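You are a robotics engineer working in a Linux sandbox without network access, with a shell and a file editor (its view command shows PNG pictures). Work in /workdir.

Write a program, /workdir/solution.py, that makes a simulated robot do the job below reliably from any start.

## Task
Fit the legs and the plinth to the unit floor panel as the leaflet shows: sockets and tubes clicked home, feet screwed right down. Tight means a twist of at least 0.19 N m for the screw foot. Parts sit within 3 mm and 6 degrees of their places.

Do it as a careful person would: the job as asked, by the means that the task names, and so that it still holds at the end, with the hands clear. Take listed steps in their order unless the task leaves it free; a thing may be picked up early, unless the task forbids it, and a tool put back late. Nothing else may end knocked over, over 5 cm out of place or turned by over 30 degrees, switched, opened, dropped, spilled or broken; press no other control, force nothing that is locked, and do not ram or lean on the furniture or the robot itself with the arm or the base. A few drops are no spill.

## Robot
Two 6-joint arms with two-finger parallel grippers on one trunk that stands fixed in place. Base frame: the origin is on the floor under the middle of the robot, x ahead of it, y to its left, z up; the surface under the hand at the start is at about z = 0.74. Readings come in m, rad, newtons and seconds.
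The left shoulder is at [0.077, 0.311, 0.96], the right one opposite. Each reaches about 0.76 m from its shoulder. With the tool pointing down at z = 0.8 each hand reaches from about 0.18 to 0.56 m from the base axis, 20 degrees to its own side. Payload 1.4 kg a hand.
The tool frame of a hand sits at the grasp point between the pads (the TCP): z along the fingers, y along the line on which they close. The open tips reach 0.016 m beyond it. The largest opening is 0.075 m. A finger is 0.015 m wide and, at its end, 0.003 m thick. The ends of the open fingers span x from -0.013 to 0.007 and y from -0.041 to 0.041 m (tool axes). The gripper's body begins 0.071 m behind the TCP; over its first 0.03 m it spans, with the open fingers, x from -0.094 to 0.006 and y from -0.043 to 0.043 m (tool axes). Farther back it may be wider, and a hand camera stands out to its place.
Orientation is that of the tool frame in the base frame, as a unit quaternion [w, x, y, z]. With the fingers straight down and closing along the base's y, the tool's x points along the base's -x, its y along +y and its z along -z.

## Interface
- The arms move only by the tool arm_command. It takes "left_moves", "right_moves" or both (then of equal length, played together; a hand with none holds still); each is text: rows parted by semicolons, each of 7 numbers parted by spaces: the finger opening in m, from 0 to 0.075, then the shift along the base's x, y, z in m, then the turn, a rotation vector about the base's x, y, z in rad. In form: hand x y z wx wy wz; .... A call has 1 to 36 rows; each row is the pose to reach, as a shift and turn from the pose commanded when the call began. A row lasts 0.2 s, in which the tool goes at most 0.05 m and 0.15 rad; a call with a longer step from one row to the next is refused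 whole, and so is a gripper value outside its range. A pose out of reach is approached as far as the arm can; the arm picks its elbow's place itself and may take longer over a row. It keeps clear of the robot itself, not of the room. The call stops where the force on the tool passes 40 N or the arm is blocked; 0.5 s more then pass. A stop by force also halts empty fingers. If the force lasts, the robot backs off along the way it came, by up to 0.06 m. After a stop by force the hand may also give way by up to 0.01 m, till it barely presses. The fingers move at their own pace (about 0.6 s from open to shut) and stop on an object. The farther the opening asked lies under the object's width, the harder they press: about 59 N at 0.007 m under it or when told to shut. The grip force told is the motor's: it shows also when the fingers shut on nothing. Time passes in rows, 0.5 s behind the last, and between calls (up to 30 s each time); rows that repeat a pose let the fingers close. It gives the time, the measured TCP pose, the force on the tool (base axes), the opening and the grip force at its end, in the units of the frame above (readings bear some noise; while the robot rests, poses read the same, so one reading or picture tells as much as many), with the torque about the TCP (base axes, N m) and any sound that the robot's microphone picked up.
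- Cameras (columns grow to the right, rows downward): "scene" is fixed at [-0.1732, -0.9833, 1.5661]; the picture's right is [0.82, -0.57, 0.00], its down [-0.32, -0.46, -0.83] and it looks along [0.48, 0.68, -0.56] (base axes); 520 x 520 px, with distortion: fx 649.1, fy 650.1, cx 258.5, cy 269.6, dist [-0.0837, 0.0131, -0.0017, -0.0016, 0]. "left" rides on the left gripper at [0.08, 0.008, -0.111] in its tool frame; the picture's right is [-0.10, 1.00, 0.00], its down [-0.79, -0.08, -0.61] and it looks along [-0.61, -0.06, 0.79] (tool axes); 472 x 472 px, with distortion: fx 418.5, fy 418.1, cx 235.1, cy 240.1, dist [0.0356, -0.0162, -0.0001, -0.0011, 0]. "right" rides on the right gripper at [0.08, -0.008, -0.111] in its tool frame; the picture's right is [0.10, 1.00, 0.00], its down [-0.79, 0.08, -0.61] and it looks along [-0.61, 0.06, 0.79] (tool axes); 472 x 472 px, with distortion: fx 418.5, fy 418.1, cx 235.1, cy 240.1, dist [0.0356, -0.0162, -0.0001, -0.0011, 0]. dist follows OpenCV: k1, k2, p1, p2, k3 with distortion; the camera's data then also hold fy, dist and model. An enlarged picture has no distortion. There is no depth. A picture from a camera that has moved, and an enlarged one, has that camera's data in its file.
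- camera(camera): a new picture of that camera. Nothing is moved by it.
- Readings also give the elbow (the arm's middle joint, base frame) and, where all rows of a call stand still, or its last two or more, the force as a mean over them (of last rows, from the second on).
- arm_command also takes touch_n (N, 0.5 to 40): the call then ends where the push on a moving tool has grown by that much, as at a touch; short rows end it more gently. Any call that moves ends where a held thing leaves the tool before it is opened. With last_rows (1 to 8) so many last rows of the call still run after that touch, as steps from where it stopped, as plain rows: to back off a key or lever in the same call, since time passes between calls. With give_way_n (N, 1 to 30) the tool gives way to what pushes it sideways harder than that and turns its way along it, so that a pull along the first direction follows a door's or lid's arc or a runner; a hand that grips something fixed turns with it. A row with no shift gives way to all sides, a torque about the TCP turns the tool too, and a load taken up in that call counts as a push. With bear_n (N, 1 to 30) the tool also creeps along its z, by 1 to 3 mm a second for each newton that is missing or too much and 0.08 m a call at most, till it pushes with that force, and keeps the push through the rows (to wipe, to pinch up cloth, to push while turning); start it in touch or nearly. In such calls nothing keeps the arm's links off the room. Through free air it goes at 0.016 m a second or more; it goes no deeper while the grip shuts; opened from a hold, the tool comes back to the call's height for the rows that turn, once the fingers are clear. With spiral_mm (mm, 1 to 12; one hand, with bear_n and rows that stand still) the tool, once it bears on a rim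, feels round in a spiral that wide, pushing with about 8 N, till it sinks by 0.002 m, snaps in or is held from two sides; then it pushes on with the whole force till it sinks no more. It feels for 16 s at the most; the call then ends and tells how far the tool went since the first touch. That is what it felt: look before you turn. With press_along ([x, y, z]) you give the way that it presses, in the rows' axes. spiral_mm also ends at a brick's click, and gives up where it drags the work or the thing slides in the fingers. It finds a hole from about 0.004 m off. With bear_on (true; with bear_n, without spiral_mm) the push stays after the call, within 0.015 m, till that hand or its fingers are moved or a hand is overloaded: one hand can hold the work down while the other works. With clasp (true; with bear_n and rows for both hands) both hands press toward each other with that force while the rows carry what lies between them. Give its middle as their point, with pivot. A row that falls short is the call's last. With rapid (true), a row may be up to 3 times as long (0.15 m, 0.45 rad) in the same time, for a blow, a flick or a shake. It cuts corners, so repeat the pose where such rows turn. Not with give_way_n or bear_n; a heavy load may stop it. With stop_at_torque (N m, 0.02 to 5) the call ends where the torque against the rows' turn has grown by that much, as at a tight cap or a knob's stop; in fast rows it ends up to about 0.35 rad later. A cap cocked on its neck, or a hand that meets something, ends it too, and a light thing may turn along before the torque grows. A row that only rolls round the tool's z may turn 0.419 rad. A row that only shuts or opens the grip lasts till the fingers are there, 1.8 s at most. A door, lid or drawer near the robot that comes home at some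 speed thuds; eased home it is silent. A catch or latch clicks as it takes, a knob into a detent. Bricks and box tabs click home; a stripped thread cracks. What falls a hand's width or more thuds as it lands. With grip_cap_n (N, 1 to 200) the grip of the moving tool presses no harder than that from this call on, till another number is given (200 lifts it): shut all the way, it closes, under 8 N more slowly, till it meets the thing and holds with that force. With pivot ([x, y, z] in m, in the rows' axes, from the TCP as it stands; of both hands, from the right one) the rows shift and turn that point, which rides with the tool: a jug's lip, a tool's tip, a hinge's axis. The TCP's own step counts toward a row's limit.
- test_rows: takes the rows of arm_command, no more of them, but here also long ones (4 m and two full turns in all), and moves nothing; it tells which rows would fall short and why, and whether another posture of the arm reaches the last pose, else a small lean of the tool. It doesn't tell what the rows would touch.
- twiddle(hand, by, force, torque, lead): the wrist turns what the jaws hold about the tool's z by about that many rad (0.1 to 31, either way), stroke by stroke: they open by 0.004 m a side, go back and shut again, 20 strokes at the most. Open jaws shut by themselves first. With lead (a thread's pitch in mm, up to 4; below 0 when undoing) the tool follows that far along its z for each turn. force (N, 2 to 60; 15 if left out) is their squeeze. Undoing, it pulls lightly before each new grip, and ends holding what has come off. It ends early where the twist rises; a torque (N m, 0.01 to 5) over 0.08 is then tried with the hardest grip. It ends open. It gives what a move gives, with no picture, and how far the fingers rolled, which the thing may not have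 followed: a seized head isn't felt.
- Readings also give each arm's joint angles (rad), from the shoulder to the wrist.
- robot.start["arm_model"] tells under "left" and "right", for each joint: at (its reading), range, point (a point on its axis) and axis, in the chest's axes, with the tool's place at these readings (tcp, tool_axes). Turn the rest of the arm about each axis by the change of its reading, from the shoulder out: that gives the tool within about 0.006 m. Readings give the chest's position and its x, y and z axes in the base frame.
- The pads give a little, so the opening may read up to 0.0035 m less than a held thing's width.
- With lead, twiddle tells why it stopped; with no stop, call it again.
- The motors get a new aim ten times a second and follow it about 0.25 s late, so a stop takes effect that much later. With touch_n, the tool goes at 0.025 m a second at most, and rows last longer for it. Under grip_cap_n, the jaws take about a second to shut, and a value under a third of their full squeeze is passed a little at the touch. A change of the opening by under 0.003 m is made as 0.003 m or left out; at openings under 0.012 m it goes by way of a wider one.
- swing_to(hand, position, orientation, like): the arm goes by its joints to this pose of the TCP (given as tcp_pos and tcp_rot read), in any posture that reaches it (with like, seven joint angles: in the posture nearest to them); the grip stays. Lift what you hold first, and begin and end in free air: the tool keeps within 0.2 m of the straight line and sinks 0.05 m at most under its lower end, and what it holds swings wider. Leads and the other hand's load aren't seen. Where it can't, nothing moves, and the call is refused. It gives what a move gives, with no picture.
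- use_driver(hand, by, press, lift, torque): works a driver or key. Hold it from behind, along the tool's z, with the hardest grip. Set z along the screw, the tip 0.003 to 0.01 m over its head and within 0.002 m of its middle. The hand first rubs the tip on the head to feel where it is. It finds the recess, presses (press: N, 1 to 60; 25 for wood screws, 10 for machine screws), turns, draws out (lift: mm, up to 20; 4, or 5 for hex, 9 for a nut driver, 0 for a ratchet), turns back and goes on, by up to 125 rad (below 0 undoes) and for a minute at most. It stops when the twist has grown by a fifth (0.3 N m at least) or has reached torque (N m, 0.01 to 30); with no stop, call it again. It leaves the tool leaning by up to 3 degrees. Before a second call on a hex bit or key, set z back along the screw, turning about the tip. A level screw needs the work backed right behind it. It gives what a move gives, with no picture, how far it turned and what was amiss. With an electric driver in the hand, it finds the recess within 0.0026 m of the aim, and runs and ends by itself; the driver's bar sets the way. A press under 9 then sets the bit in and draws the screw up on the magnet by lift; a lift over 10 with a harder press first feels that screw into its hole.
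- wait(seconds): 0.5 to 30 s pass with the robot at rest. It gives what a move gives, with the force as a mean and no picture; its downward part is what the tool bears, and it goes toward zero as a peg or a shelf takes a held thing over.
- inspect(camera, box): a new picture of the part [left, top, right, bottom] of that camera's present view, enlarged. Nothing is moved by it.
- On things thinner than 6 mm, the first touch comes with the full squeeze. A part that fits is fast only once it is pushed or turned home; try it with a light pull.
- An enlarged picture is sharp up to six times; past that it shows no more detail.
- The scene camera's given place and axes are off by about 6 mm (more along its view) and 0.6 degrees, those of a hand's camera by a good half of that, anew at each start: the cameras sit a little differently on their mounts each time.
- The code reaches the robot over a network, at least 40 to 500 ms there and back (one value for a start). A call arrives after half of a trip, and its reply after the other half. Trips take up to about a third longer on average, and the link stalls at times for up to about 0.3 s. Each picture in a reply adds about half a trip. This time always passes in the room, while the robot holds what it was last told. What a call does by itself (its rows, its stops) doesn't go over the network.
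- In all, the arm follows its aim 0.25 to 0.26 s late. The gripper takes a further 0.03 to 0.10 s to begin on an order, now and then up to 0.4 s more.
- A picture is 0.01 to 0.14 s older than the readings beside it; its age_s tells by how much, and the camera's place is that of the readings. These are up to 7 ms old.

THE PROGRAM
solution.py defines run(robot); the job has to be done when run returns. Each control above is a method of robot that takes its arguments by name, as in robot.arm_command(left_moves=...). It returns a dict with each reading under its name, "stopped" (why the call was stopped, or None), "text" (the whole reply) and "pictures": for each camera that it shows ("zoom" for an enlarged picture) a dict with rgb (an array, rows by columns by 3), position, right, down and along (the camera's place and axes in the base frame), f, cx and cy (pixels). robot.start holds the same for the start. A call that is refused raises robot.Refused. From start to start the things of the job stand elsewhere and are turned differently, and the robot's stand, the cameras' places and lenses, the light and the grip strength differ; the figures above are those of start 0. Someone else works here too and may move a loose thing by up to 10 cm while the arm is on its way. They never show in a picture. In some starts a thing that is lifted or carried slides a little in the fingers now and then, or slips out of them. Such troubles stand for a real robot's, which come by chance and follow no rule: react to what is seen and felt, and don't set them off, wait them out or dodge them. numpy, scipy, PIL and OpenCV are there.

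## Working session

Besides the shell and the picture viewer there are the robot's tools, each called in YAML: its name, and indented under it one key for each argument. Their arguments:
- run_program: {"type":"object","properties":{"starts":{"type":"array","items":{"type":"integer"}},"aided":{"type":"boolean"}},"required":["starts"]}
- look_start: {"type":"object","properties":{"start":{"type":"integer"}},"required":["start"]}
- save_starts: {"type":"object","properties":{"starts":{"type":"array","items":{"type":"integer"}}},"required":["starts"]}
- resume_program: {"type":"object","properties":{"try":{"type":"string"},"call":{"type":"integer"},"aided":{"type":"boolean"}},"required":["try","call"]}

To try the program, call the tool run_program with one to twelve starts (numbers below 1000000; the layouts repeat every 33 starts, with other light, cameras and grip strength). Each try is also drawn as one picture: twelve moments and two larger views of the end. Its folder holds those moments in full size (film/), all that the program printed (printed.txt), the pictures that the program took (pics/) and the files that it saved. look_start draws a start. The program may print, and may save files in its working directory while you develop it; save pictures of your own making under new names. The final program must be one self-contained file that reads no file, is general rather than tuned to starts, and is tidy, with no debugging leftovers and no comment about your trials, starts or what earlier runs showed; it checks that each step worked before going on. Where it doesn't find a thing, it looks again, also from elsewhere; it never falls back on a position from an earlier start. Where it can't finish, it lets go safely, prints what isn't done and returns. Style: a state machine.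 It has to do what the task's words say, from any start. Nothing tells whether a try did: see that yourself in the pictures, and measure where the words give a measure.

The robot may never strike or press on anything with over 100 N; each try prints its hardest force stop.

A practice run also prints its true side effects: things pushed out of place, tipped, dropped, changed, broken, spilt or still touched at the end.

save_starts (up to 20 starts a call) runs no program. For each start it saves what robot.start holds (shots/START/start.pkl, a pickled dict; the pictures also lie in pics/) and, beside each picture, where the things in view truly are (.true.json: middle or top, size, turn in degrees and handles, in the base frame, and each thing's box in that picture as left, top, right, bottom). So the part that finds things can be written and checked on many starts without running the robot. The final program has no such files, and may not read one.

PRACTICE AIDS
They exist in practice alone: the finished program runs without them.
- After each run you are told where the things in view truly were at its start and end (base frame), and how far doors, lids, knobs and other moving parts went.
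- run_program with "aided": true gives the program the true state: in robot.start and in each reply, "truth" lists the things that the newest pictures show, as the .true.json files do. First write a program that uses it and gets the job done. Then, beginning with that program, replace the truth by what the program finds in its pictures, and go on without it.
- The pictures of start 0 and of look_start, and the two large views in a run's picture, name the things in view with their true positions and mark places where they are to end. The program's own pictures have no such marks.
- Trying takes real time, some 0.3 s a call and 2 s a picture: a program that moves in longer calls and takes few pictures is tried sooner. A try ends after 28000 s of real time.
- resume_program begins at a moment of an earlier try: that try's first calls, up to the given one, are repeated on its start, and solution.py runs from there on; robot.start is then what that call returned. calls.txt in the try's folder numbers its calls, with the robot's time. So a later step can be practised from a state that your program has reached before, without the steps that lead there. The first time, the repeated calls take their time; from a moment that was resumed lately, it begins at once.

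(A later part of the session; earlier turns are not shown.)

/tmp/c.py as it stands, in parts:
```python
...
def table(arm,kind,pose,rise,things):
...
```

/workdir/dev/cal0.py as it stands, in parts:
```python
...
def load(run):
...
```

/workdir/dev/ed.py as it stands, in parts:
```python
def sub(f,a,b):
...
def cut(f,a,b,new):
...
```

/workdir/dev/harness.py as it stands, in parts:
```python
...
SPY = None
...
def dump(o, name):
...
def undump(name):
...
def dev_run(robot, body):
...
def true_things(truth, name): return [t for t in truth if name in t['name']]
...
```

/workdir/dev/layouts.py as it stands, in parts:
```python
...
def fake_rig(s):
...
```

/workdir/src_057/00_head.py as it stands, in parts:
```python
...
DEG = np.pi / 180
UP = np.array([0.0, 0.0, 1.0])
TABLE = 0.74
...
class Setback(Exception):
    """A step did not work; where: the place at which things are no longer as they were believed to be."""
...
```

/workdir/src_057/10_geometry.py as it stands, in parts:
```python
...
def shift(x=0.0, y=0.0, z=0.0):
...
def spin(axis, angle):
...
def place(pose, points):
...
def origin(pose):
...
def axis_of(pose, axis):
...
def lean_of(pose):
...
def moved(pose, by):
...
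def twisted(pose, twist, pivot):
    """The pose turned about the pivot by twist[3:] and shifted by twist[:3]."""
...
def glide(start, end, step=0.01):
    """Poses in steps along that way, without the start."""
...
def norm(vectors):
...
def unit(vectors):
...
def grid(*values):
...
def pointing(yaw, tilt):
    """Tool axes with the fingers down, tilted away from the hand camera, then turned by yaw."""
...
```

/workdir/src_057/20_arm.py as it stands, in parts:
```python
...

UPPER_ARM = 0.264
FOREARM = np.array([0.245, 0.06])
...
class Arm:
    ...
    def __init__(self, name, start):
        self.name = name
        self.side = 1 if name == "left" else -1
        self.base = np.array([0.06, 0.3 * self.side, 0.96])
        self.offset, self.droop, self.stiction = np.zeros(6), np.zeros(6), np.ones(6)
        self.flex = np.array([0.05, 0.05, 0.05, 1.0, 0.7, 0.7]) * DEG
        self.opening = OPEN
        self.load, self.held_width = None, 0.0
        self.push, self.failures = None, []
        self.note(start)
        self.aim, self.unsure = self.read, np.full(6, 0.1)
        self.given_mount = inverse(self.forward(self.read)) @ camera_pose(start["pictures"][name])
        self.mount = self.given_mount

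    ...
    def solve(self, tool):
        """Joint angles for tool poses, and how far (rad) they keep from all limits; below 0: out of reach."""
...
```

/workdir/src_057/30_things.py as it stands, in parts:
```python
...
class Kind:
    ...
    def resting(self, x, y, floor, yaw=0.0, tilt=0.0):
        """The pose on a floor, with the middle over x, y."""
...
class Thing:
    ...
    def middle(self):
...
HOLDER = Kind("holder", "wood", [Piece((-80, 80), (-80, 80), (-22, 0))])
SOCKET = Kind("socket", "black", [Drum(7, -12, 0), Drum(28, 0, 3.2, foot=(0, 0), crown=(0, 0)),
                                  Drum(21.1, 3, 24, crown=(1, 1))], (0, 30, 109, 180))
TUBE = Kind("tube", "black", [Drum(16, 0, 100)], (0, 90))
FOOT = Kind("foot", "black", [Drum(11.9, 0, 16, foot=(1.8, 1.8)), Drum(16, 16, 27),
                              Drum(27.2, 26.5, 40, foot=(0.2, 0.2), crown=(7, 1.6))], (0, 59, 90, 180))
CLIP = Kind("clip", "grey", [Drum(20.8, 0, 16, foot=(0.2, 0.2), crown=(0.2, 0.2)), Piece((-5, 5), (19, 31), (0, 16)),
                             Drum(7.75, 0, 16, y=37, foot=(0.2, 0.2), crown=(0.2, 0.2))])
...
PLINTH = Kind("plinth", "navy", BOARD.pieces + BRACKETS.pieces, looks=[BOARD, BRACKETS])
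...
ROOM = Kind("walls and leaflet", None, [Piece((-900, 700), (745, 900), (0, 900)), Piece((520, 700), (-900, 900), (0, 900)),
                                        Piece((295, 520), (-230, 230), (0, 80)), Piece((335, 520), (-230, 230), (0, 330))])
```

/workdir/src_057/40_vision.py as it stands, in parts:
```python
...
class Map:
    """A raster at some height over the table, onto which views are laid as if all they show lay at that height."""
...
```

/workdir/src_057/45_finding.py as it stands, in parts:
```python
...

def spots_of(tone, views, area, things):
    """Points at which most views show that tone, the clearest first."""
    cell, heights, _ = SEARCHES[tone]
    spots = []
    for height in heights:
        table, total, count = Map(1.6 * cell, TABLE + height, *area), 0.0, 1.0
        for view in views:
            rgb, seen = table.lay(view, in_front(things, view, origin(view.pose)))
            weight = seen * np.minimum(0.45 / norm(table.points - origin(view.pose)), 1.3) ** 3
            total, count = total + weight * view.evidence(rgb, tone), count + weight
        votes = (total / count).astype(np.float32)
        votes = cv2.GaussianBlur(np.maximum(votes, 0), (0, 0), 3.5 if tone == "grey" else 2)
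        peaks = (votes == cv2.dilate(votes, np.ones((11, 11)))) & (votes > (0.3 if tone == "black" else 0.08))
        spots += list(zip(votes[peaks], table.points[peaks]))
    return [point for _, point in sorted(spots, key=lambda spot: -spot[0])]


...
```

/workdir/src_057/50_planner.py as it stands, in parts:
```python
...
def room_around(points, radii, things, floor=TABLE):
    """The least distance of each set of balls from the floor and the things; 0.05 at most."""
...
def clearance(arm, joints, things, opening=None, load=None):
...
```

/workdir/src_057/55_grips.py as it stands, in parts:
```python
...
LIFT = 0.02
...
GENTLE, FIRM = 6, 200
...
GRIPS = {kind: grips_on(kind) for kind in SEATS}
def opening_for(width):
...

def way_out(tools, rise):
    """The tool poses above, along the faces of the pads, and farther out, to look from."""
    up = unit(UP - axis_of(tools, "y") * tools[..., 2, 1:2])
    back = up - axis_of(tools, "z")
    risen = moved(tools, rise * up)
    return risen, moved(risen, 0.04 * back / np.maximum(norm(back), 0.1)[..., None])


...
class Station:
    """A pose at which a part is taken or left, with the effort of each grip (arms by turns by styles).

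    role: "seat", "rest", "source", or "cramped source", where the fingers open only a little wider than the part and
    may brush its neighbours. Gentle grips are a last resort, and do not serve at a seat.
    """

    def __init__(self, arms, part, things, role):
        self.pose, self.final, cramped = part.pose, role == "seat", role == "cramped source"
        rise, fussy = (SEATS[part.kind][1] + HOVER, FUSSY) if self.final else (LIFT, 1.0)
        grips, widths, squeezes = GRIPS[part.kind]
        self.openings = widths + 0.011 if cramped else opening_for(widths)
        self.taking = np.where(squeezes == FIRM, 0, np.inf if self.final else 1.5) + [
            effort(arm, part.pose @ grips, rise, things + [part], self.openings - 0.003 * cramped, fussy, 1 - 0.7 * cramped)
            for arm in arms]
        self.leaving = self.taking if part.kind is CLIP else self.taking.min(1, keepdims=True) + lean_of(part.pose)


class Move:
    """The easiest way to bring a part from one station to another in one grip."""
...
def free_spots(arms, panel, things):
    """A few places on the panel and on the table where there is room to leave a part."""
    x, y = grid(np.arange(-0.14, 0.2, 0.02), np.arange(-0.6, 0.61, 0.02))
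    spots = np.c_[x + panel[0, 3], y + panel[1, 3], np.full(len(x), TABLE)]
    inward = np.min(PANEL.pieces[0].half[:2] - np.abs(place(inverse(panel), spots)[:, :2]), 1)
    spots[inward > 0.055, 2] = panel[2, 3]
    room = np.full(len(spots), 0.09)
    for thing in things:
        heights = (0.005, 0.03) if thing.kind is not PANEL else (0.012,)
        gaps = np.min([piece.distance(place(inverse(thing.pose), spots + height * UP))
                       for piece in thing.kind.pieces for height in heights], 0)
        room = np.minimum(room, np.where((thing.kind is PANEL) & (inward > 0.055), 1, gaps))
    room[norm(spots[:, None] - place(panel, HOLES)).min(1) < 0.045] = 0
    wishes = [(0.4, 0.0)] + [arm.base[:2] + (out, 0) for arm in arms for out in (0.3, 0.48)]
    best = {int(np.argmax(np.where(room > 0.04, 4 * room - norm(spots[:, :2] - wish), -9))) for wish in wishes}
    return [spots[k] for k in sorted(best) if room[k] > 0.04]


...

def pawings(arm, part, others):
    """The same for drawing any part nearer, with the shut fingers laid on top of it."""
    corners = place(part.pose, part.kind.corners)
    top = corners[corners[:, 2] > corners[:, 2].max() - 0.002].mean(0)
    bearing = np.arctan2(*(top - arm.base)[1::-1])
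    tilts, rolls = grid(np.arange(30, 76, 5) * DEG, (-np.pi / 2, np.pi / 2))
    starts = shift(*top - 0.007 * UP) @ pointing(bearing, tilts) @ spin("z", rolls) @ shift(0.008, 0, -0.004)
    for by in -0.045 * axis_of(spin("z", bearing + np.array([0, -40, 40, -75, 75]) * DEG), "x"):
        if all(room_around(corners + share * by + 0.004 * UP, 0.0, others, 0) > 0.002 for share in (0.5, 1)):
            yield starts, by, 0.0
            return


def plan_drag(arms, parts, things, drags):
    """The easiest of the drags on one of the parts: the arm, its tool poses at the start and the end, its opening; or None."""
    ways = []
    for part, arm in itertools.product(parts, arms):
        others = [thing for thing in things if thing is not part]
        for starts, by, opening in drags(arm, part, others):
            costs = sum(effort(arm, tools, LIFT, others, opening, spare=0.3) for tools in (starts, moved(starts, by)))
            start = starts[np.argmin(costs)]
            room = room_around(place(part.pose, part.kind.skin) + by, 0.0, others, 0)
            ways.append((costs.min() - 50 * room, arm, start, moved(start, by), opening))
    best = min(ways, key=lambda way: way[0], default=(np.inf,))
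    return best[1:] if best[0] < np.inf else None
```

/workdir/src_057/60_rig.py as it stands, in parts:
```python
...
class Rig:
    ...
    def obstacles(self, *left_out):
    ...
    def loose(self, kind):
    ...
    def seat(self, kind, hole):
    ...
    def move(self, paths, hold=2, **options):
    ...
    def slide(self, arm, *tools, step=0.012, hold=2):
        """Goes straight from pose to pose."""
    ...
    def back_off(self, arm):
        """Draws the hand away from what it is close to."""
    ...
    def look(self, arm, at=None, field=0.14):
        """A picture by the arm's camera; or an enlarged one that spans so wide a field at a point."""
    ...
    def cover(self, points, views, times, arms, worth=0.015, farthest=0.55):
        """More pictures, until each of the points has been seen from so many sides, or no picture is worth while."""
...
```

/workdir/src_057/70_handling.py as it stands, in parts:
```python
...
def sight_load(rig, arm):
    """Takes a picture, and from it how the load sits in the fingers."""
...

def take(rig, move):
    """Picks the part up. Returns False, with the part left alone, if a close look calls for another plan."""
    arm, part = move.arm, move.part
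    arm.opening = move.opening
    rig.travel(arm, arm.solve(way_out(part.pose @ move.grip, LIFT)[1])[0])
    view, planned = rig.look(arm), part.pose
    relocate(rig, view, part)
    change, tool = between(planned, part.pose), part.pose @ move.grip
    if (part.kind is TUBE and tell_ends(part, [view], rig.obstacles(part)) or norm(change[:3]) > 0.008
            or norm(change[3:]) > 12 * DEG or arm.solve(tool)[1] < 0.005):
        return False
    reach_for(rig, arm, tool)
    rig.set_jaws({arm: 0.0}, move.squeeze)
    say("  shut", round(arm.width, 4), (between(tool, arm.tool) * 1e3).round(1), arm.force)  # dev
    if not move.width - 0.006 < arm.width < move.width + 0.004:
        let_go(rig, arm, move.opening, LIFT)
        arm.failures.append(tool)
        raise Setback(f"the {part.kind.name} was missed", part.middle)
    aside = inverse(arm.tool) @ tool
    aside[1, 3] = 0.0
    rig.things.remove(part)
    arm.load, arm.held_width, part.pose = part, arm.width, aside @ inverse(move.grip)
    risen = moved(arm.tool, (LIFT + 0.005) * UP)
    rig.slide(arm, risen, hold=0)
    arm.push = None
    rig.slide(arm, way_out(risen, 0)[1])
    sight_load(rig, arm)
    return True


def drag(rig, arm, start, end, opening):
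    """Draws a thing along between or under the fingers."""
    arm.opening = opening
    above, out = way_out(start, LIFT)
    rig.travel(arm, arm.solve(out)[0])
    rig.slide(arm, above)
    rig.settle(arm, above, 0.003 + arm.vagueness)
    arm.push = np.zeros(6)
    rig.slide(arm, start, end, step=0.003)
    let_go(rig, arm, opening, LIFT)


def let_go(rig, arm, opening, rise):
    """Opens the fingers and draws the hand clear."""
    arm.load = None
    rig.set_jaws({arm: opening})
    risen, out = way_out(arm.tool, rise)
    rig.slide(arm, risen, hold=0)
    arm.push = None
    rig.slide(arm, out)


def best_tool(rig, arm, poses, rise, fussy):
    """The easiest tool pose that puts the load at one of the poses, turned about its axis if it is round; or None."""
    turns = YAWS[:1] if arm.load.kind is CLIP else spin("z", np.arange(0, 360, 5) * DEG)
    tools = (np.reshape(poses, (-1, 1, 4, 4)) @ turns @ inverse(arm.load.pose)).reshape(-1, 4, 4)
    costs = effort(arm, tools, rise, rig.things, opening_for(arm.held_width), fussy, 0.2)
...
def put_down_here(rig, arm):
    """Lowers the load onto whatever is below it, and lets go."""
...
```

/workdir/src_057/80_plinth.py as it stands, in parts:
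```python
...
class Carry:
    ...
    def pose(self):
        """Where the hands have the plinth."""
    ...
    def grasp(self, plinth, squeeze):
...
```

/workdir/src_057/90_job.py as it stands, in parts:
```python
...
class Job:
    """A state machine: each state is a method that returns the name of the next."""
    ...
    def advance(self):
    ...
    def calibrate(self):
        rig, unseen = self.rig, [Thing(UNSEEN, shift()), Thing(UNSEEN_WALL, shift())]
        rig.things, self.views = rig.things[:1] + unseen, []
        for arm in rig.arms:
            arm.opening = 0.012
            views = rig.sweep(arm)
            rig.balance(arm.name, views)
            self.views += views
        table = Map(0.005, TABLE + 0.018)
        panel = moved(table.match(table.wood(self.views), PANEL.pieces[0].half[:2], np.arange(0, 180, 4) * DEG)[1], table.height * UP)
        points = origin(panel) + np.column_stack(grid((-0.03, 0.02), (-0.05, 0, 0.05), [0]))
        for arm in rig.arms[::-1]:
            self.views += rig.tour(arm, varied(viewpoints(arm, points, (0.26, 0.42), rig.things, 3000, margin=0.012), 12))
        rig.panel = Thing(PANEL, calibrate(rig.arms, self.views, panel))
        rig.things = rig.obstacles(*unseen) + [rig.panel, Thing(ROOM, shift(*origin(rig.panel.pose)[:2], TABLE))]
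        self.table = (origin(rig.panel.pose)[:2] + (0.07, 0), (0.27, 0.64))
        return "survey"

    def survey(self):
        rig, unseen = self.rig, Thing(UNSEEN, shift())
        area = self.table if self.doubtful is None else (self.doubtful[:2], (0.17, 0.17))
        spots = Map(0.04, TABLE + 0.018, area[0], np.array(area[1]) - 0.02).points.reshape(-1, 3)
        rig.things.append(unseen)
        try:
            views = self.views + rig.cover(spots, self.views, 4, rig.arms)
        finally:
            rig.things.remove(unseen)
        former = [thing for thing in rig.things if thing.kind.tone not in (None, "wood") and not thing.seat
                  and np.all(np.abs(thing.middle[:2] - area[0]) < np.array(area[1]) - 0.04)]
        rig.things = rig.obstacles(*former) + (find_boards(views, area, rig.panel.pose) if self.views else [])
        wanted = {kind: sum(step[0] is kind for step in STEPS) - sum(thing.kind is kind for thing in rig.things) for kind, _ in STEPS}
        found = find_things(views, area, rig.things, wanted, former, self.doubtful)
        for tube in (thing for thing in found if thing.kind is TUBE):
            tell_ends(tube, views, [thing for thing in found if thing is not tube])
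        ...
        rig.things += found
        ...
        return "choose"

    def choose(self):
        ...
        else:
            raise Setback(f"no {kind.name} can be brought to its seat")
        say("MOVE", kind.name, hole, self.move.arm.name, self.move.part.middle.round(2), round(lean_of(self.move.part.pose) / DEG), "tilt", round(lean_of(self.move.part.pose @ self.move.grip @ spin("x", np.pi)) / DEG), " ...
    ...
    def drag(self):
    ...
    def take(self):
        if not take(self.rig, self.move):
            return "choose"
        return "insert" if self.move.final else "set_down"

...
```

```bash
cd /workdir; cat > /tmp/t7.py <<'E'
exec(open('/workdir/dev/lib.py').read()); exec(open('/workdir/dev/layouts.py').read())
rng=np.random.default_rng(int(sys.argv[1])); n=0; res={}
for s in range(int(sys.argv[1]),33,2):
    rig=fake_rig(s); rig.panel=rig.things[2]; room=rig.things[1]; P=rig.panel.pose
    keepk=[t for t in rig.things if t.kind not in (SOCKET,TUBE,CLIP,FOOT)]
    # holders: guess from the sockets that stand in them
    so=[t for t in rig.things if t.kind is SOCKET and t.middle[2]>0.765]
    for side in (1,-1):
        m=[t.middle for t in so if side*(t.middle[1]-P[1,3])>0.15]
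        if len(m)==2: keepk.append(Thing(HOLDER,shift(np.mean(m,0)[0]+0.044,np.mean(m,0)[1],TABLE+0.022)))
        else: keepk.append(Thing(HOLDER,shift(P[0,3]+0.035,P[1,3]+side*0.26,TABLE+0.022)))
    legs=[Thing(k,rig.seat(k,h)) for k in (SOCKET,TUBE) for h in range(4)]+[Thing(FOOT,rig.seat(FOOT,h)) for h in range(3)]
    for foot in rig.loose(FOOT):
        for k in range(7):
            a=rng.uniform(0,6.283); d=rng.uniform(0.04,0.1)*(k>0)
            part=Thing(FOOT,moved(foot.pose,(d*np.cos(a),d*np.sin(a),0)))
            rel=part.middle-origin(P)
            if k and (room_around(place(part.pose,FOOT.corners),0.0,[t for t in keepk if t is not room],0)<0.002 or rel[0]>0.30 and abs(rel[1])<0.235): continue
            if part.middle[0]<0.55: out='near'
            else:
                things=keepk+legs; sq=GRIPS[FOOT][2]
                st=Station(rig.arms,part,things,'cramped source').taking
                if np.isfinite(st[...,sq==FIRM]).any(): out='firm'
                elif np.isfinite(st).any(): out='rim'
                elif plan_drag(rig.arms,[part],things,pawings): out='paw'
                else:
                    things.remove(room)
                    if np.isfinite(Station(rig.arms,part,things,'cramped source').taking).any(): out='no room: grip'
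                    elif plan_drag(rig.arms,[part],things,pawings): out='no room: paw'
                    else:
                        things=[t for t in things if t not in legs]
                        out='none' if not np.isfinite(Station(rig.arms,part,things,'cramped source').taking).any() else 'no legs'
                        if out=='none' and np.isfinite(Station(rig.arms,part,[t for t in things if t.kind is not PLINTH]+legs,'cramped source').taking).any(): out='no plinth'
                    print(s,k,out,part.middle[:2].round(3),round(lean_of(part.pose)/DEG),'plinth',rig.loose(PLINTH)[0].middle[:2].round(2),flush=True)
            res[(k>0,out)]=res.get((k>0,out),0)+1
print(sorted(res.items()))
E
(OMP_NUM_THREADS=1 timeout 550 python3 /tmp/t7.py 0 > /tmp/o0.txt 2>&1 &  OMP_NUM_THREADS=1 timeout 550 python3 /tmp/t7.py 1 > /tmp/o1.txt 2>&1; wait); cat /tmp/o0.txt /tmp/o1.txt
```

```text
4 5 none [0.851 0.29 ] 0 plinth [0.66 0.02]
12 3 no plinth [0.718 0.036] 0 plinth [ 0.67 -0.07]
[((False, 'firm'), 36), ((False, 'near'), 26), ((False, 'rim'), 3), ((True, 'firm'), 182), ((True, 'near'), 107), ((True, 'no plinth'), 1), ((True, 'none'), 1), ((True, 'rim'), 14)]
19 2 none [ 0.843 -0.342] 0 plinth [ 0.71 -0.04]
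29 1 no legs [ 0.744 -0.117] 0 plinth [ 0.68 -0.01]
[((False, 'firm'), 40), ((False, 'near'), 18), ((False, 'rim'), 3), ((True, 'firm'), 166), ((True, 'near'), 94), ((True, 'no legs'), 1), ((True, 'none'), 1), ((True, 'rim'), 28)]
```

```bash
cd /workdir; python3 - <<'E'
import glob,re,collections
c=collections.Counter(); n=0
for f in sorted(glob.glob('runs/04[69]*/printed.txt')+glob.glob('runs/05[1278]*/printed.txt')):
    L=[l for l in open(f).read().split('\n') if l]; n+=1
    for l in set(re.sub('left|right','X',l) for l in L): c[l]+=1
    if 'fitted' not in L[-1] or f.startswith('runs/057'): print(f[5:-12], dict(collections.Counter(l[:60] for l in L)))
print(n)
for l,k in c.most_common(): print(k,l)
E
```

```text
046_start85 {'take: the clip was missed': 1, 'set_down: a part slipped out of the right hand': 1, 'choose: no foot can be brought to its seat': 7, 'not done: foot 4, plinth 1': 1}
046_start93 {'take: the tube is not where it was': 1, 'check_plinth: the plinth is not at its seat': 2, 'hang_plinth: no free way for the right arm': 1, 'check_clips: the plinth is not where it was': 1, 'take_plinth: a part slipped out of the left hand': 1, 'take_plinth: the plinth is not where it was': 1, 'turn_clip: the clip cannot be reached': 1, 'not done: plinth 1': 1}
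049_start38 {"take: something is in the right hand's way": 7, 'survey: no free way for the left arm': 1, 'survey: no free way for the right arm': 1, 'not done: clip 2, foot 1, foot 2, foot 3, foot 4, plinth 1': 1}
049_start44 {'take: the foot is not where it was': 1, "take: something is in the right hand's way": 1, 'check_clips: the legs are not where they were': 1, 'recover: the panel is not in sight': 7, 'recover: no free way for the left arm': 1, 'not done: plinth 1': 1}
049_start57 {"take: something is in the right hand's way": 9, 'survey: no free way for the left arm': 1, 'take: the tube is not where it was': 1, 'not done: tube 4, clip 1, clip 2, foot 1, foot 2, foot 3, fo': 1}
051_start64 {'calibrate: the panel was seen too seldom': 3, 'choose: no clip is in sight': 5, "take: something is in the right hand's way": 1, 'take: a part slipped out of the right hand': 1, 'screw: the foot does not screw down': 7, 'not done: foot 3, foot 4, plinth 1': 1}
052_start118 {'take: a part slipped out of the left hand': 1, 'take: the socket is not where it was': 1, 'take: the tube is not where it was': 1, 'not done: foot 4, plinth 1': 1}
052_start122 {'take: the tube is not where it was': 1, 'choose: no foot is in sight': 1, 'choose: no foot can be brought to its seat': 8, 'not done: foot 4, plinth 1': 1}
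052_start130 {'take: the foot was missed': 1, 'set_down: a part slipped out of the right hand': 1, 'take_plinth: a part slipped out of the right hand': 1, 'recover: a part slipped out of the left hand': 1, 'choose: no plinth is in sight': 7, 'not done: plinth 1': 1}
057_start200 {'take: the foot is not where it was': 1, 'choose: no foot can be brought to its seat': 8, 'not done: foot 4, plinth 1': 1}
057_start201 {'take: the tube is not where it was': 1, 'set_down: a part slipped out of the left hand': 1, 'choose: no tube is in sight': 8, 'not done: tube 4, clip 1, clip 2, foot 1, foot 2, foot 3, fo': 1}
057_start202 {'legs and plinth are fitted': 1}
057_start203 {"take: something is in the right hand's way": 1, 'legs and plinth are fitted': 1}
057_start204 {"take: something is in the right hand's way": 1, 'take: the foot is not where it was': 1, 'legs and plinth are fitted': 1}
057_start205 {'legs and plinth are fitted': 1}
057_start206 {'legs and plinth are fitted': 1}
057_start207 {'legs and plinth are fitted': 1}
057_start208 {'take: the tube is not where it was': 1, 'legs and plinth are fitted': 1}
057_start209 {'take: the tube is not where it was': 1, 'legs and plinth are fitted': 1}
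057_start210 {'take: the foot is not where it was': 1, 'choose: no foot is in sight': 1, 'take: a part slipped out of the left hand': 1, 'choose: no foot can be brought to its seat': 7, 'not done: foot 4, plinth 1': 1}
057_start211 {'legs and plinth are fitted': 1}
62
50 legs and plinth are fitted
14 take: the tube is not where it was
11 take: something is in the X hand's way
8 take: a part slipped out of the X hand
8 take: the foot is not where it was
5 check_plinth: the plinth is not at its seat with its pins in the eyes
5 not done: foot 4, plinth 1
5 check_plinth: the plinth is not at its seat
4 take_plinth: a part slipped out of the X hand
4 set_down: a part slipped out of the X hand
4 choose: no foot can be brought to its seat
4 choose: no foot is in sight
4 take_plinth: the plinth is not where it was
3 take: the socket is not where it was
3 not done: plinth 1
2 choose: no tube is in sight
2 nudge_plinth: the plinth is not at its seat
2 hang_plinth: no free way for the X arm
2 take: the foot was missed
2 take: the clip is not where it was
2 turn_clip: something is in the X hand's way
2 survey: no free way for the X arm
2 insert: the socket did not go home
2 not done: tube 4, clip 1, clip 2, foot 1, foot 2, foot 3, foot 4, plinth 1
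2 insert: the socket did not go in
2 take: the tube was missed
2 recover: a part slipped out of the X hand
1 hang_plinth: no place to look from
1 hang_plinth: the plinth has shifted in the fingers
1 take: the clip was missed
1 check_clips: the plinth is not where it was
1 turn_clip: the clip cannot be reached
1 insert: a part slipped out of the X hand
1 check_clips: no place to look from
1 not done: clip 2, foot 1, foot 2, foot 3, foot 4, plinth 1
1 check_clips: the legs are not where they were
1 recover: no free way for the X arm
1 recover: the panel is not in sight
1 insert: no free way for the X arm
1 insert: the panel is not where it was
1 not done: foot 3, foot 4, plinth 1
1 choose: no clip is in sight
1 screw: the foot does not screw down
1 calibrate: the panel was seen too seldom
1 insert: the clip did not go home
1 take: no free way for the X arm
1 choose: no plinth is in sight
```

```bash
cd /workdir; cat > /tmp/t8.py <<'E'
exec(open('/workdir/dev/lib.py').read())
def say(*a): pass
for d in ('046_start85','052_start122','052_start118'):
    cks=sorted(glob.glob(f'runs/{d}/ck_*choose*'))
    L=pickle.load(open(f'runs/{d}/log.pkl','rb')); tr=None; tp=None
    for n,kw,r in L:
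        for t in r.get('truth') or []:
            if 'foot' in t['name'] and t['centre'][2]<0.8: tr=t
            if 'panel' in t['name']: tp=t
    print(d,'true',tr['centre'],tr['tilt'],tr['yaw'],'panel',tp['centre'])
    try: job=undump(cks[-1])[0]
    except Exception as e: print(e); continue
    rig=job.rig; [a.__dict__.setdefault("failures",[]) for a in rig.arms]
    foot=rig.loose(FOOT)[0]; print(' est',foot.middle.round(3),round(lean_of(foot.pose)/DEG),axis_of(foot.pose,'z'),origin(rig.panel.pose))
    for t in rig.things:
        if not t.seat: print('   ',t.kind.name,t.middle.round(3))
    for role in ('source','cramped source'):
        print('  ',role,np.isfinite(Station(rig.arms,foot,rig.obstacles(foot),role).taking).sum(), np.isfinite(Station(rig.arms,foot,[t for t in rig.obstacles(foot) if t.kind is not ROOM],role).taking).sum())
    print('   paw',plan_drag(rig.arms,[foot],rig.things,pawings) is not None)
E
python3 /tmp/t8.py; grep -n "SETBACK\|former\|survey" runs/052_start122/trace.txt | tail -30 | cut -c1-160 | head -14
```

```text
046_start85 true [0.81, -0.268, 0.76] 180 -106.0 panel [0.548, -0.049, 0.749]
 est [ 0.812 -0.27   0.762] 180 [ 0.0001 -0.0003 -1.    ] [ 0.5551 -0.0481  0.758 ]
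    platform [0.027 0.    1.15 ]
    panel [ 0.555 -0.048  0.749]
    walls and leaflet [ 0.451 -0.05   1.19 ]
    stand [ 0.709 -0.036  0.757]
    holder [ 0.589 -0.299  0.751]
    holder [0.58  0.217 0.751]
    plinth [ 0.717 -0.034  0.806]
    foot [ 0.812 -0.27   0.762]
   source 0 0
   cramped source 0 0
   paw False
052_start122 true [0.731, -0.305, 0.76] 0 79.0 panel [0.469, -0.146, 0.749]
 est [ 0.724 -0.315  0.76 ] 0 [-0.0016 -0.0018  1.    ] [ 0.4665 -0.1532  0.758 ]
    platform [0.027 0.    1.15 ]
    panel [ 0.466 -0.153  0.749]
    walls and leaflet [ 0.365 -0.154  1.19 ]
    stand [ 0.635 -0.152  0.757]
    holder [0.537 0.137 0.751]
    holder [ 0.52  -0.423  0.751]
    plinth [ 0.648 -0.151  0.804]
    foot [ 0.724 -0.315  0.76 ]
   source 4 4
   cramped source 5 5
   paw False
052_start118 true [0.788, -0.299, 0.76] 59 -11.0 panel [0.547, -0.05, 0.749]
 est [ 0.776 -0.304  0.757] 59 [-0.8561 -0.0598  0.5133] [ 0.5528 -0.0501  0.758 ]
    platform [0.027 0.    1.15 ]
    panel [ 0.553 -0.05   0.749]
    walls and leaflet [ 0.451 -0.049  1.19 ]
    stand [ 0.711 -0.035  0.757]
    holder [ 0.589 -0.298  0.751]
    holder [0.58  0.217 0.751]
    plinth [ 0.717 -0.035  0.805]
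    foot [ 0.776 -0.304  0.757]
   source 0 0
   cramped source 0 0
   paw True
5:[116 239s]   former []
10:[116 239s] survey 56 1 missing [('plinth', 0), ('socket', 0), ('socket', 0), ('socket', 0), ('tube', 90), ('foot', 0), ('socket', 0), ('foot', 1), ('foot', 0
107:[263 583s] SETBACK take the tube is not where it was 
109:[299 670s]   former [('tube', np.float64(0.82)), ('tube', np.float64(0.0))]
112:[299 670s] survey 14 1 missing [('tube', 90), ('tube', 90)]
372:[786 1887s] SETBACK choose no foot is in sight 
374:[833 2002s]   former [('plinth', np.float64(0.77))]
375:[833 2002s] survey 20 0 missing [('plinth', 0), ('foot', 90)]
376:[833 2002s] SETBACK choose no foot can be brought to its seat 
378:[881 2149s]   former [('plinth', np.float64(0.87)), ('foot', np.float64(0.16))]
379:[881 2149s] survey 20 0 missing [('plinth', 0), ('foot', 0)]
380:[881 2149s] SETBACK choose no foot can be brought to its seat 
382:[929 2298s]   former [('plinth', np.float64(0.81)), ('foot', np.float64(0.78))]
383:[929 2298s] survey 20 0 missing [('plinth', 0), ('foot', 0)]
```

```bash
cd /workdir; cat src/10_geometry.py; cat dev/ed.py; cat dev/x52.py; grep -n "ROOM" src/*.py | cut -c1-150
```

```text
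# ---------------------------------------------------------------- poses (4 x 4, singly or stacked)

def shift(x=0.0, y=0.0, z=0.0):
    pose = np.tile(np.eye(4), np.broadcast(x, y, z).shape + (1, 1))
    pose[..., 0, 3], pose[..., 1, 3], pose[..., 2, 3] = x, y, z
    return pose


def spin(axis, angle):
    i, j = {"x": (1, 2), "y": (2, 0), "z": (0, 1)}[axis]
    pose = np.tile(np.eye(4), np.shape(angle) + (1, 1))
    pose[..., i, i] = pose[..., j, j] = np.cos(angle)
    pose[..., j, i] = np.sin(angle)
    pose[..., i, j] = -np.sin(angle)
    return pose


def inverse(pose):
    return np.linalg.inv(pose)


def place(pose, points):
    return points @ np.swapaxes(pose[..., :3, :3], -1, -2) + pose[..., None, :3, 3]


def origin(pose):
    return pose[..., :3, 3]


def axis_of(pose, axis):
    return pose[..., :3, "xyz".index(axis)]


def heading(pose):
    return np.arctan2(pose[..., 1, 0], pose[..., 0, 0])


def lean_of(pose):
    return np.arccos(np.clip(pose[..., 2, 2], -1, 1))


def moved(pose, by):
    pose = pose.copy()
    pose[..., :3, 3] += by
    return pose


def twisted(pose, twist, pivot):
    """The pose turned about the pivot by twist[3:] and shifted by twist[:3]."""
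    turn = Rotation.from_rotvec(twist[3:]).as_matrix()
    change = shift(*(pivot + twist[:3] - turn @ pivot))
    change[:3, :3] = turn
    return change @ pose


def between(start, end):
    """Shift and rotation vector that lead from one pose to another."""
    turn = end[..., :3, :3] @ np.swapaxes(start[..., :3, :3], -1, -2)
    return np.concatenate([origin(end) - origin(start), Rotation.from_matrix(turn).as_rotvec()], -1)


def blend(start, end, shares):
    """Poses at these shares of the straight way from start to end."""
    twist = between(start, end)
    return np.array([twisted(start, twist * share, origin(start)) for share in shares])


def glide(start, end, step=0.01):
    """Poses in steps along that way, without the start."""
    twist = between(start, end)
    count = int(max(norm(twist[:3]), 0.25 * norm(twist[3:])) / step) + 1
    return blend(start, end, np.arange(1, count + 1) / count)


def norm(vectors):
    return np.linalg.norm(vectors, axis=-1)


def unit(vectors):
    return vectors / (norm(vectors)[..., None] + 1e-12)


def wrapped(angle):
    return (angle + np.pi) % (2 * np.pi) - np.pi


def grid(*values):
    return [v.ravel() for v in np.meshgrid(*values, indexing="ij")]


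def pointing(yaw, tilt):
    """Tool axes with the fingers down, tilted away from the hand camera, then turned by yaw."""
    return spin("z", yaw) @ spin("y", np.pi - np.asarray(tilt))
def sub(f,a,b):
    f='/workdir/src/'+f if '/' not in f else f
    s=open(f).read(); assert s.count(a)==1,(f,s.count(a),a); open(f,'w').write(s.replace(a,b))
def cut(f,a,b,new):
    f='/workdir/src/'+f if '/' not in f else f
    s=open(f).read(); i=s.index(a); j=s.index(b,i) if b else len(s); open(f,'w').write(s[:i]+new+s[j:])
START = int(os.path.basename(os.getcwd()).split('start')[1]) if 'start' in os.getcwd() else -1
TURNS = {110: (25, 0), 120: (0, -30), 107: (-30, 20)}
_seat, _send = Rig.seat, Fitting.send_home
def seat_(self, kind, hole):
    pose = _seat(self, kind, hole)
    if kind is CLIP and not self.fitted(CLIP, hole):
        pose = pose @ spin('z', TURNS.get(START, (0, 0))[hole] * DEG)
    return pose
def send_(self):
    _send(self)
    if self.kind is CLIP: self.part.pose = self.rig.seat(CLIP, self.hole)
if START in TURNS: Rig.seat, Fitting.send_home = seat_, send_
if START in (103, 118, 122):
    _g = GRIPS[FOOT]; _k = _g[2] == FIRM; GRIPS[FOOT] = (_g[0][:, _k], _g[1][_k], _g[2][_k])
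src/30_things.py:86:ROOM = Kind("walls and leaflet", None, [Piece((-900, 700), (745, 900), (0, 900)), Piece((520, 700), (-900, 900), (0, 900)),
src/90_job.py:48:        rig.things = rig.obstacles(*unseen) + [rig.panel, Thing(ROOM, shift(*origin(rig.panel.pose)[:2], TABLE))]
```

```bash
cd /workdir; cat > /tmp/e.py <<'E'
exec(open('/workdir/dev/ed.py').read())
sub('55_grips.py','''    may brush its neighbours. Gentle grips are a last resort, and do not serve at a seat.''','''    may brush its neighbours and the leaflet. Gentle grips are a last resort, and do not serve at a seat.''')
sub('55_grips.py','''        self.openings = widths + 0.011 if cramped else opening_for(widths)
''','''        self.openings = widths + 0.011 if cramped else opening_for(widths)
        things = sighted(things) if cramped else things
''')
sub('55_grips.py','''def way_out(tools, rise):''','''def sighted(things):
    """The things whose places come from pictures, without the zones that are kept free to be safe."""
    return [thing for thing in things if thing.kind.tone]


def way_out(tools, rise):''')
sub('55_grips.py','''    """A few places on the panel and on the table where there is room to leave a part."""''','''    """A few places on the panel and on the table where there is room to leave a part, best away from the front edge."""''')
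sub('55_grips.py','''    best = {int(np.argmax(np.where(room > 0.04, 4 * room - norm(spots[:, :2] - wish), -9))) for wish in wishes}''',
'''    merit = np.where(room > 0.04, 4 * room + 2 * np.minimum(x + 0.04, 0), -9)
    best = {int(np.argmax(merit - norm(spots[:, :2] - wish))) for wish in wishes}''')
cut('55_grips.py','def pawings(','def plan_drag(','''def ways_nearer(arm, part, others, lengths):
    """Shifts of a part along which it meets nothing; those that bring it nearest to the arm come first."""
    asides, lengths = grid(np.arange(-75, 76, 15) * DEG, lengths)
    shifts = lengths[:, None] * axis_of(spin("z", np.arctan2(*(arm.base - part.middle)[1::-1]) + asides), "x")
    corners = place(part.pose, part.kind.corners) + 0.004 * UP
    for by in sorted(shifts, key=lambda by: norm(part.middle + by - arm.base)):
        if room_around(corners + np.linspace(by / 5, by, 5)[:, None], 0.0, others, 0).min() > 0.003:
            yield by


def pawings(arm, part, others):
    """Ways to draw any part nearer, with the shut fingers laid on top of it."""
    corners = place(part.pose, part.kind.corners)
    top = corners[corners[:, 2] > corners[:, 2].max() - 0.002].mean(0)
    bearing = np.arctan2(*(top - arm.base)[1::-1])
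    tilts, rolls = grid(np.arange(30, 76, 5) * DEG, (-np.pi / 2, np.pi / 2))
    starts = shift(*top - 0.007 * UP) @ pointing(bearing, tilts) @ spin("z", rolls) @ shift(0.008, 0, -0.004)
    for by in itertools.islice(ways_nearer(arm, part, others, [0.045]), 2):
        yield starts, by, 0.0


''')
sub('55_grips.py','''        others = [thing for thing in things if thing is not part]
        for starts, by, opening''','''        others = [thing for thing in sighted(things) if thing is not part]
        for starts, by, opening''')
sub('70_handling.py','''def take(rig, move):
    """Picks the part up. Returns''','''def grasp(rig, move):
    """Shuts the fingers on the part. Returns''')
sub('70_handling.py','''    risen = moved(arm.tool, (LIFT + 0.005) * UP)
    rig.slide(arm, risen, hold=0)
    arm.push = None
    rig.slide(arm, way_out(risen, 0)[1])
    sight_load(rig, arm)
    return True
''','''    return True


def lift(rig, arm):
    risen = moved(arm.tool, (LIFT + 0.005) * UP)
    rig.slide(arm, risen, hold=0)
    arm.push = None
    rig.slide(arm, way_out(risen, 0)[1])
    sight_load(rig, arm)


def draw_nearer(rig, arm):
    """Stands a foot that is held by its rim nearer, keeping it low so that a slip does no harm. False: there is no room."""
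    foot, things, start = Thing(FOOT, arm.tool @ arm.load.pose), sighted(rig.things), moved(arm.tool, 0.004 * UP)
    level = unit(np.cross(UP, axis_of(start, "z")))
    for by, lean in itertools.product(ways_nearer(arm, foot, things, (0.1, 0.08, 0.06, 0.04)), (0, 9 * DEG)):
        end = twisted(start, np.r_[by, lean * level], origin(foot.pose))
        joints, room = arm.solve(glide(start, end))
        if lean_of(foot.pose) < 0.2 and room.min() > 0.01 and clearance(arm, joints, things, 0.028).min() > 0:
            break
    else:
        return False
    say("  DRAW", by.round(3), round(lean / DEG))  # dev
    rig.slide(arm, start, end, moved(end, -0.004 * UP), step=0.004)
    arm.load.pose = FOOT.resting(*origin(arm.tool @ arm.load.pose)[:2], foot.pose[2, 3])
    rig.things.append(arm.load)
    let_go(rig, arm, opening_for(arm.held_width), LIFT)
    return True
''')
sub('90_job.py','''        if not take(self.rig, self.move):
            return "choose"
        return''','''        if not grasp(self.rig, self.move) or self.move.squeeze == GENTLE and draw_nearer(self.rig, self.move.arm):
            return "choose"
        lift(self.rig, self.move.arm)
        return''')
sub('90_job.py','''            raise Setback(f"no {kind.name} can be brought to its seat")''','''            part = rig.loose(kind)[0]
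            rig.things.remove(part)
            raise Setback(f"no {kind.name} can be brought to its seat", part.middle if self.setbacks[self.step] % 2 else None)''')
sub('90_job.py','''        self.table = (origin(rig.panel.pose)[:2] + (0.07, 0), (0.27, 0.64))''','''        self.table = (origin(rig.panel.pose)[:2] + (0.1, 0), (0.3, 0.64))''')
sub('90_job.py','''        spots = Map(0.04, TABLE + 0.018, area[0], np.array(area[1]) - 0.02).points.reshape(-1, 3)
''','''        spots = Map(0.04, TABLE + 0.018, area[0], np.array(area[1]) - 0.02).points
''')
sub('90_job.py','rig.cover(spots, self.views','rig.cover(spots[within_reach(spots)], self.views')
sub('45_finding.py','''def spots_of(tone''','''def within_reach(points):
    return np.hypot(points[..., 0] - SHOULDER[0], np.abs(points[..., 1]) - SHOULDER[1]) < 0.81


def spots_of(tone''')
sub('45_finding.py','''        spots += list(zip(votes[peaks], table.points[peaks]))''','''        spots += [(vote, point) for vote, point in zip(votes[peaks], table.points[peaks]) if within_reach(point)]''')
sub('20_arm.py','UPPER_ARM = 0.264','SHOULDER = np.array([0.06, 0.3, 0.96])\nUPPER_ARM = 0.264')
sub('20_arm.py','np.array([0.06, 0.3 * self.side, 0.96])','SHOULDER * (1, self.side, 1)')
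E
python3 /tmp/e.py; grep -n "take(\|lift(" src/*.py | cut -c1-140; grep -n "class Map" -A22 src/40_vision.py
```

```text
src/70_handling.py:73:def lift(rig, arm):
src/80_plinth.py:330:    def take(self, plinth):
src/90_job.py:110:    def take(self):
src/90_job.py:113:        lift(self.rig, self.move.arm)
src/90_job.py:158:        self.carry.take(plinth)
229:class Map:
230-    """A raster at some height over the table, onto which views are laid as if all they show lay at that height."""
231-
232-    def __init__(self, cell, height, middle=(0.53, 0.0), half=(0.38, 0.8)):
233-        self.cell, self.height = cell, height
234-        self.xs, self.ys = (middle[k] + cell * np.arange(-round(half[k] / cell), round(half[k] / cell) + 1) for k in (0, 1))
235-        self.points = np.stack(np.meshgrid(self.xs, self.ys, height, indexing="ij"), -1)[:, :, 0]
236-
237-    def lay(self, view, things=()):
238-        """The colours, and what is in sight."""
239-        pixels = view.project(self.points)
240-        return view.sample(pixels), view.sample(pixels, view.hidden(things), 255) == 0
241-
242-    def shadow(self, view, things):
243-        """What the things cover, seen from the view."""
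244-        mask, eye = np.zeros(self.points.shape[:2], np.uint8), origin(view.pose)
245-        for thing in things:
246-            for piece in thing.kind.pieces:
247-                rays = place(thing.pose, piece.corners) - eye
248-                cells = (eye + rays * (self.height - eye[2]) / np.minimum(rays[:, 2:], -0.01) - self.points[0, 0]) / self.cell
249-                hull = cv2.convexHull(np.ascontiguousarray(cells[:, 1::-1], np.float32))
250-                cv2.fillConvexPoly(mask, np.round(hull * 16).astype(np.int32), 1, shift=4)
251-        return mask
```

```bash
cd /workdir; cat > /tmp/e.py <<'E'
exec(open('/workdir/dev/ed.py').read())
sub('90_job.py','''        self.table = (origin(rig.panel.pose)[:2] + (0.1, 0), (0.3, 0.64))
''','')
sub('90_job.py','''        area = self.table if self.doubtful is None else (self.doubtful[:2], (0.17, 0.17))
''','''        depth = 0.27 if self.views else 0.3
        table = (origin(rig.panel.pose)[:2] + (depth - 0.2, 0), (depth, 0.64))
        area = table if self.doubtful is None else (self.doubtful[:2], (0.17, 0.17))
''')
E
python3 /tmp/e.py
cat > dev/x60.py <<'E'
START = int(os.path.basename(os.getcwd()).split('start')[1]) if 'start' in os.getcwd() else -1
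def far(p): return np.hypot(p[0]-0.06, abs(p[1])-0.3)
def truefoot(rig, arm, near, label):
    rig.look(arm); c = true_things(SPY.truth, 'foot')
    if c:
        t = min(c, key=lambda t: norm(np.array(t['centre']) - near)); say('  TRUE', label, t['centre'], t['tilt'], 'est', near.round(3))
def body(robot):
    job = Job(robot)
    while job.state != 'choose': job.advance()
    rig = job.rig; full = GRIPS[FOOT]
    def only(sq): k = full[2] == sq; GRIPS[FOOT] = (full[0][:, k], full[1][k], full[2][k])
    home = max(rig.loose(FOOT), key=lambda f: far(f.middle)).middle.copy(); _ways = ways_nearer
    paw = START in (301, 316, 349)
    for k in range(9):
        try:
            foot = min(rig.loose(FOOT), key=lambda f: norm(f.middle - home))
            if norm(foot.middle - home) > 0.15: raise Setback('lost', home)
            only(FIRM if paw or k == 7 else GENTLE); move = None
            for role in ('source', 'cramped source'):
                st = Station(rig.arms, foot, rig.obstacles(foot), role); st.leaving = 0; m = Move(rig.arms, foot, st, st)
                if m.cost < np.inf: move = m; break
            say('STEP', k, foot.middle.round(3), round(lean_of(foot.pose) / DEG), role, move and (move.arm.name, round(move.cost, 1)))
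            dump((job, robot.n), f'ck_{robot.n:04d}_step.pkl')
            globals()['ways_nearer'] = _ways
            if move is None:
                job.dragging = plan_drag(rig.arms, [foot], rig.things, pawings)
                if not job.dragging: say('NO PLAN'); break
                job.drag(); truefoot(rig, job.dragging[0], foot.middle, 'pawed'); job.survey(); continue
            if not grasp(rig, move): continue
            if move.squeeze == FIRM: lift(rig, move.arm); say('FIRM OK'); put_down_here(rig, move.arm); break
            now = origin(move.arm.tool @ foot.pose)
            if norm((now - home)[:2]) > 0.035: globals()['ways_nearer'] = lambda *a: [(home - now) * (s, s, 0) for s in (1, 0.8, 0.6)]
            if not draw_nearer(rig, move.arm):
                say('NO ROOM'); foot.pose = move.arm.tool @ foot.pose; rig.things.append(foot); let_go(rig, move.arm, 0.036, LIFT); break
            truefoot(rig, move.arm, foot.middle, 'drawn')
        except Setback as e:
            say('SETBACK', e); truefoot(rig, min(rig.arms, key=lambda a: norm(a.base - home)), home, 'after')
            job.doubtful = e.where
            for arm in rig.arms: rig.back_off(arm)
            job.survey()
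def run(robot): dev_run(robot, body)
E
dev/build.sh x60.py; python3 -c "print([(s,s%33) for s in (301,316,349,334,305,309,382,320,326,328,329,324)])"
```

```text
[(301, 4), (316, 19), (349, 19), (334, 4), (305, 8), (309, 12), (382, 19), (320, 23), (326, 29), (328, 31), (329, 32), (324, 27)]
```

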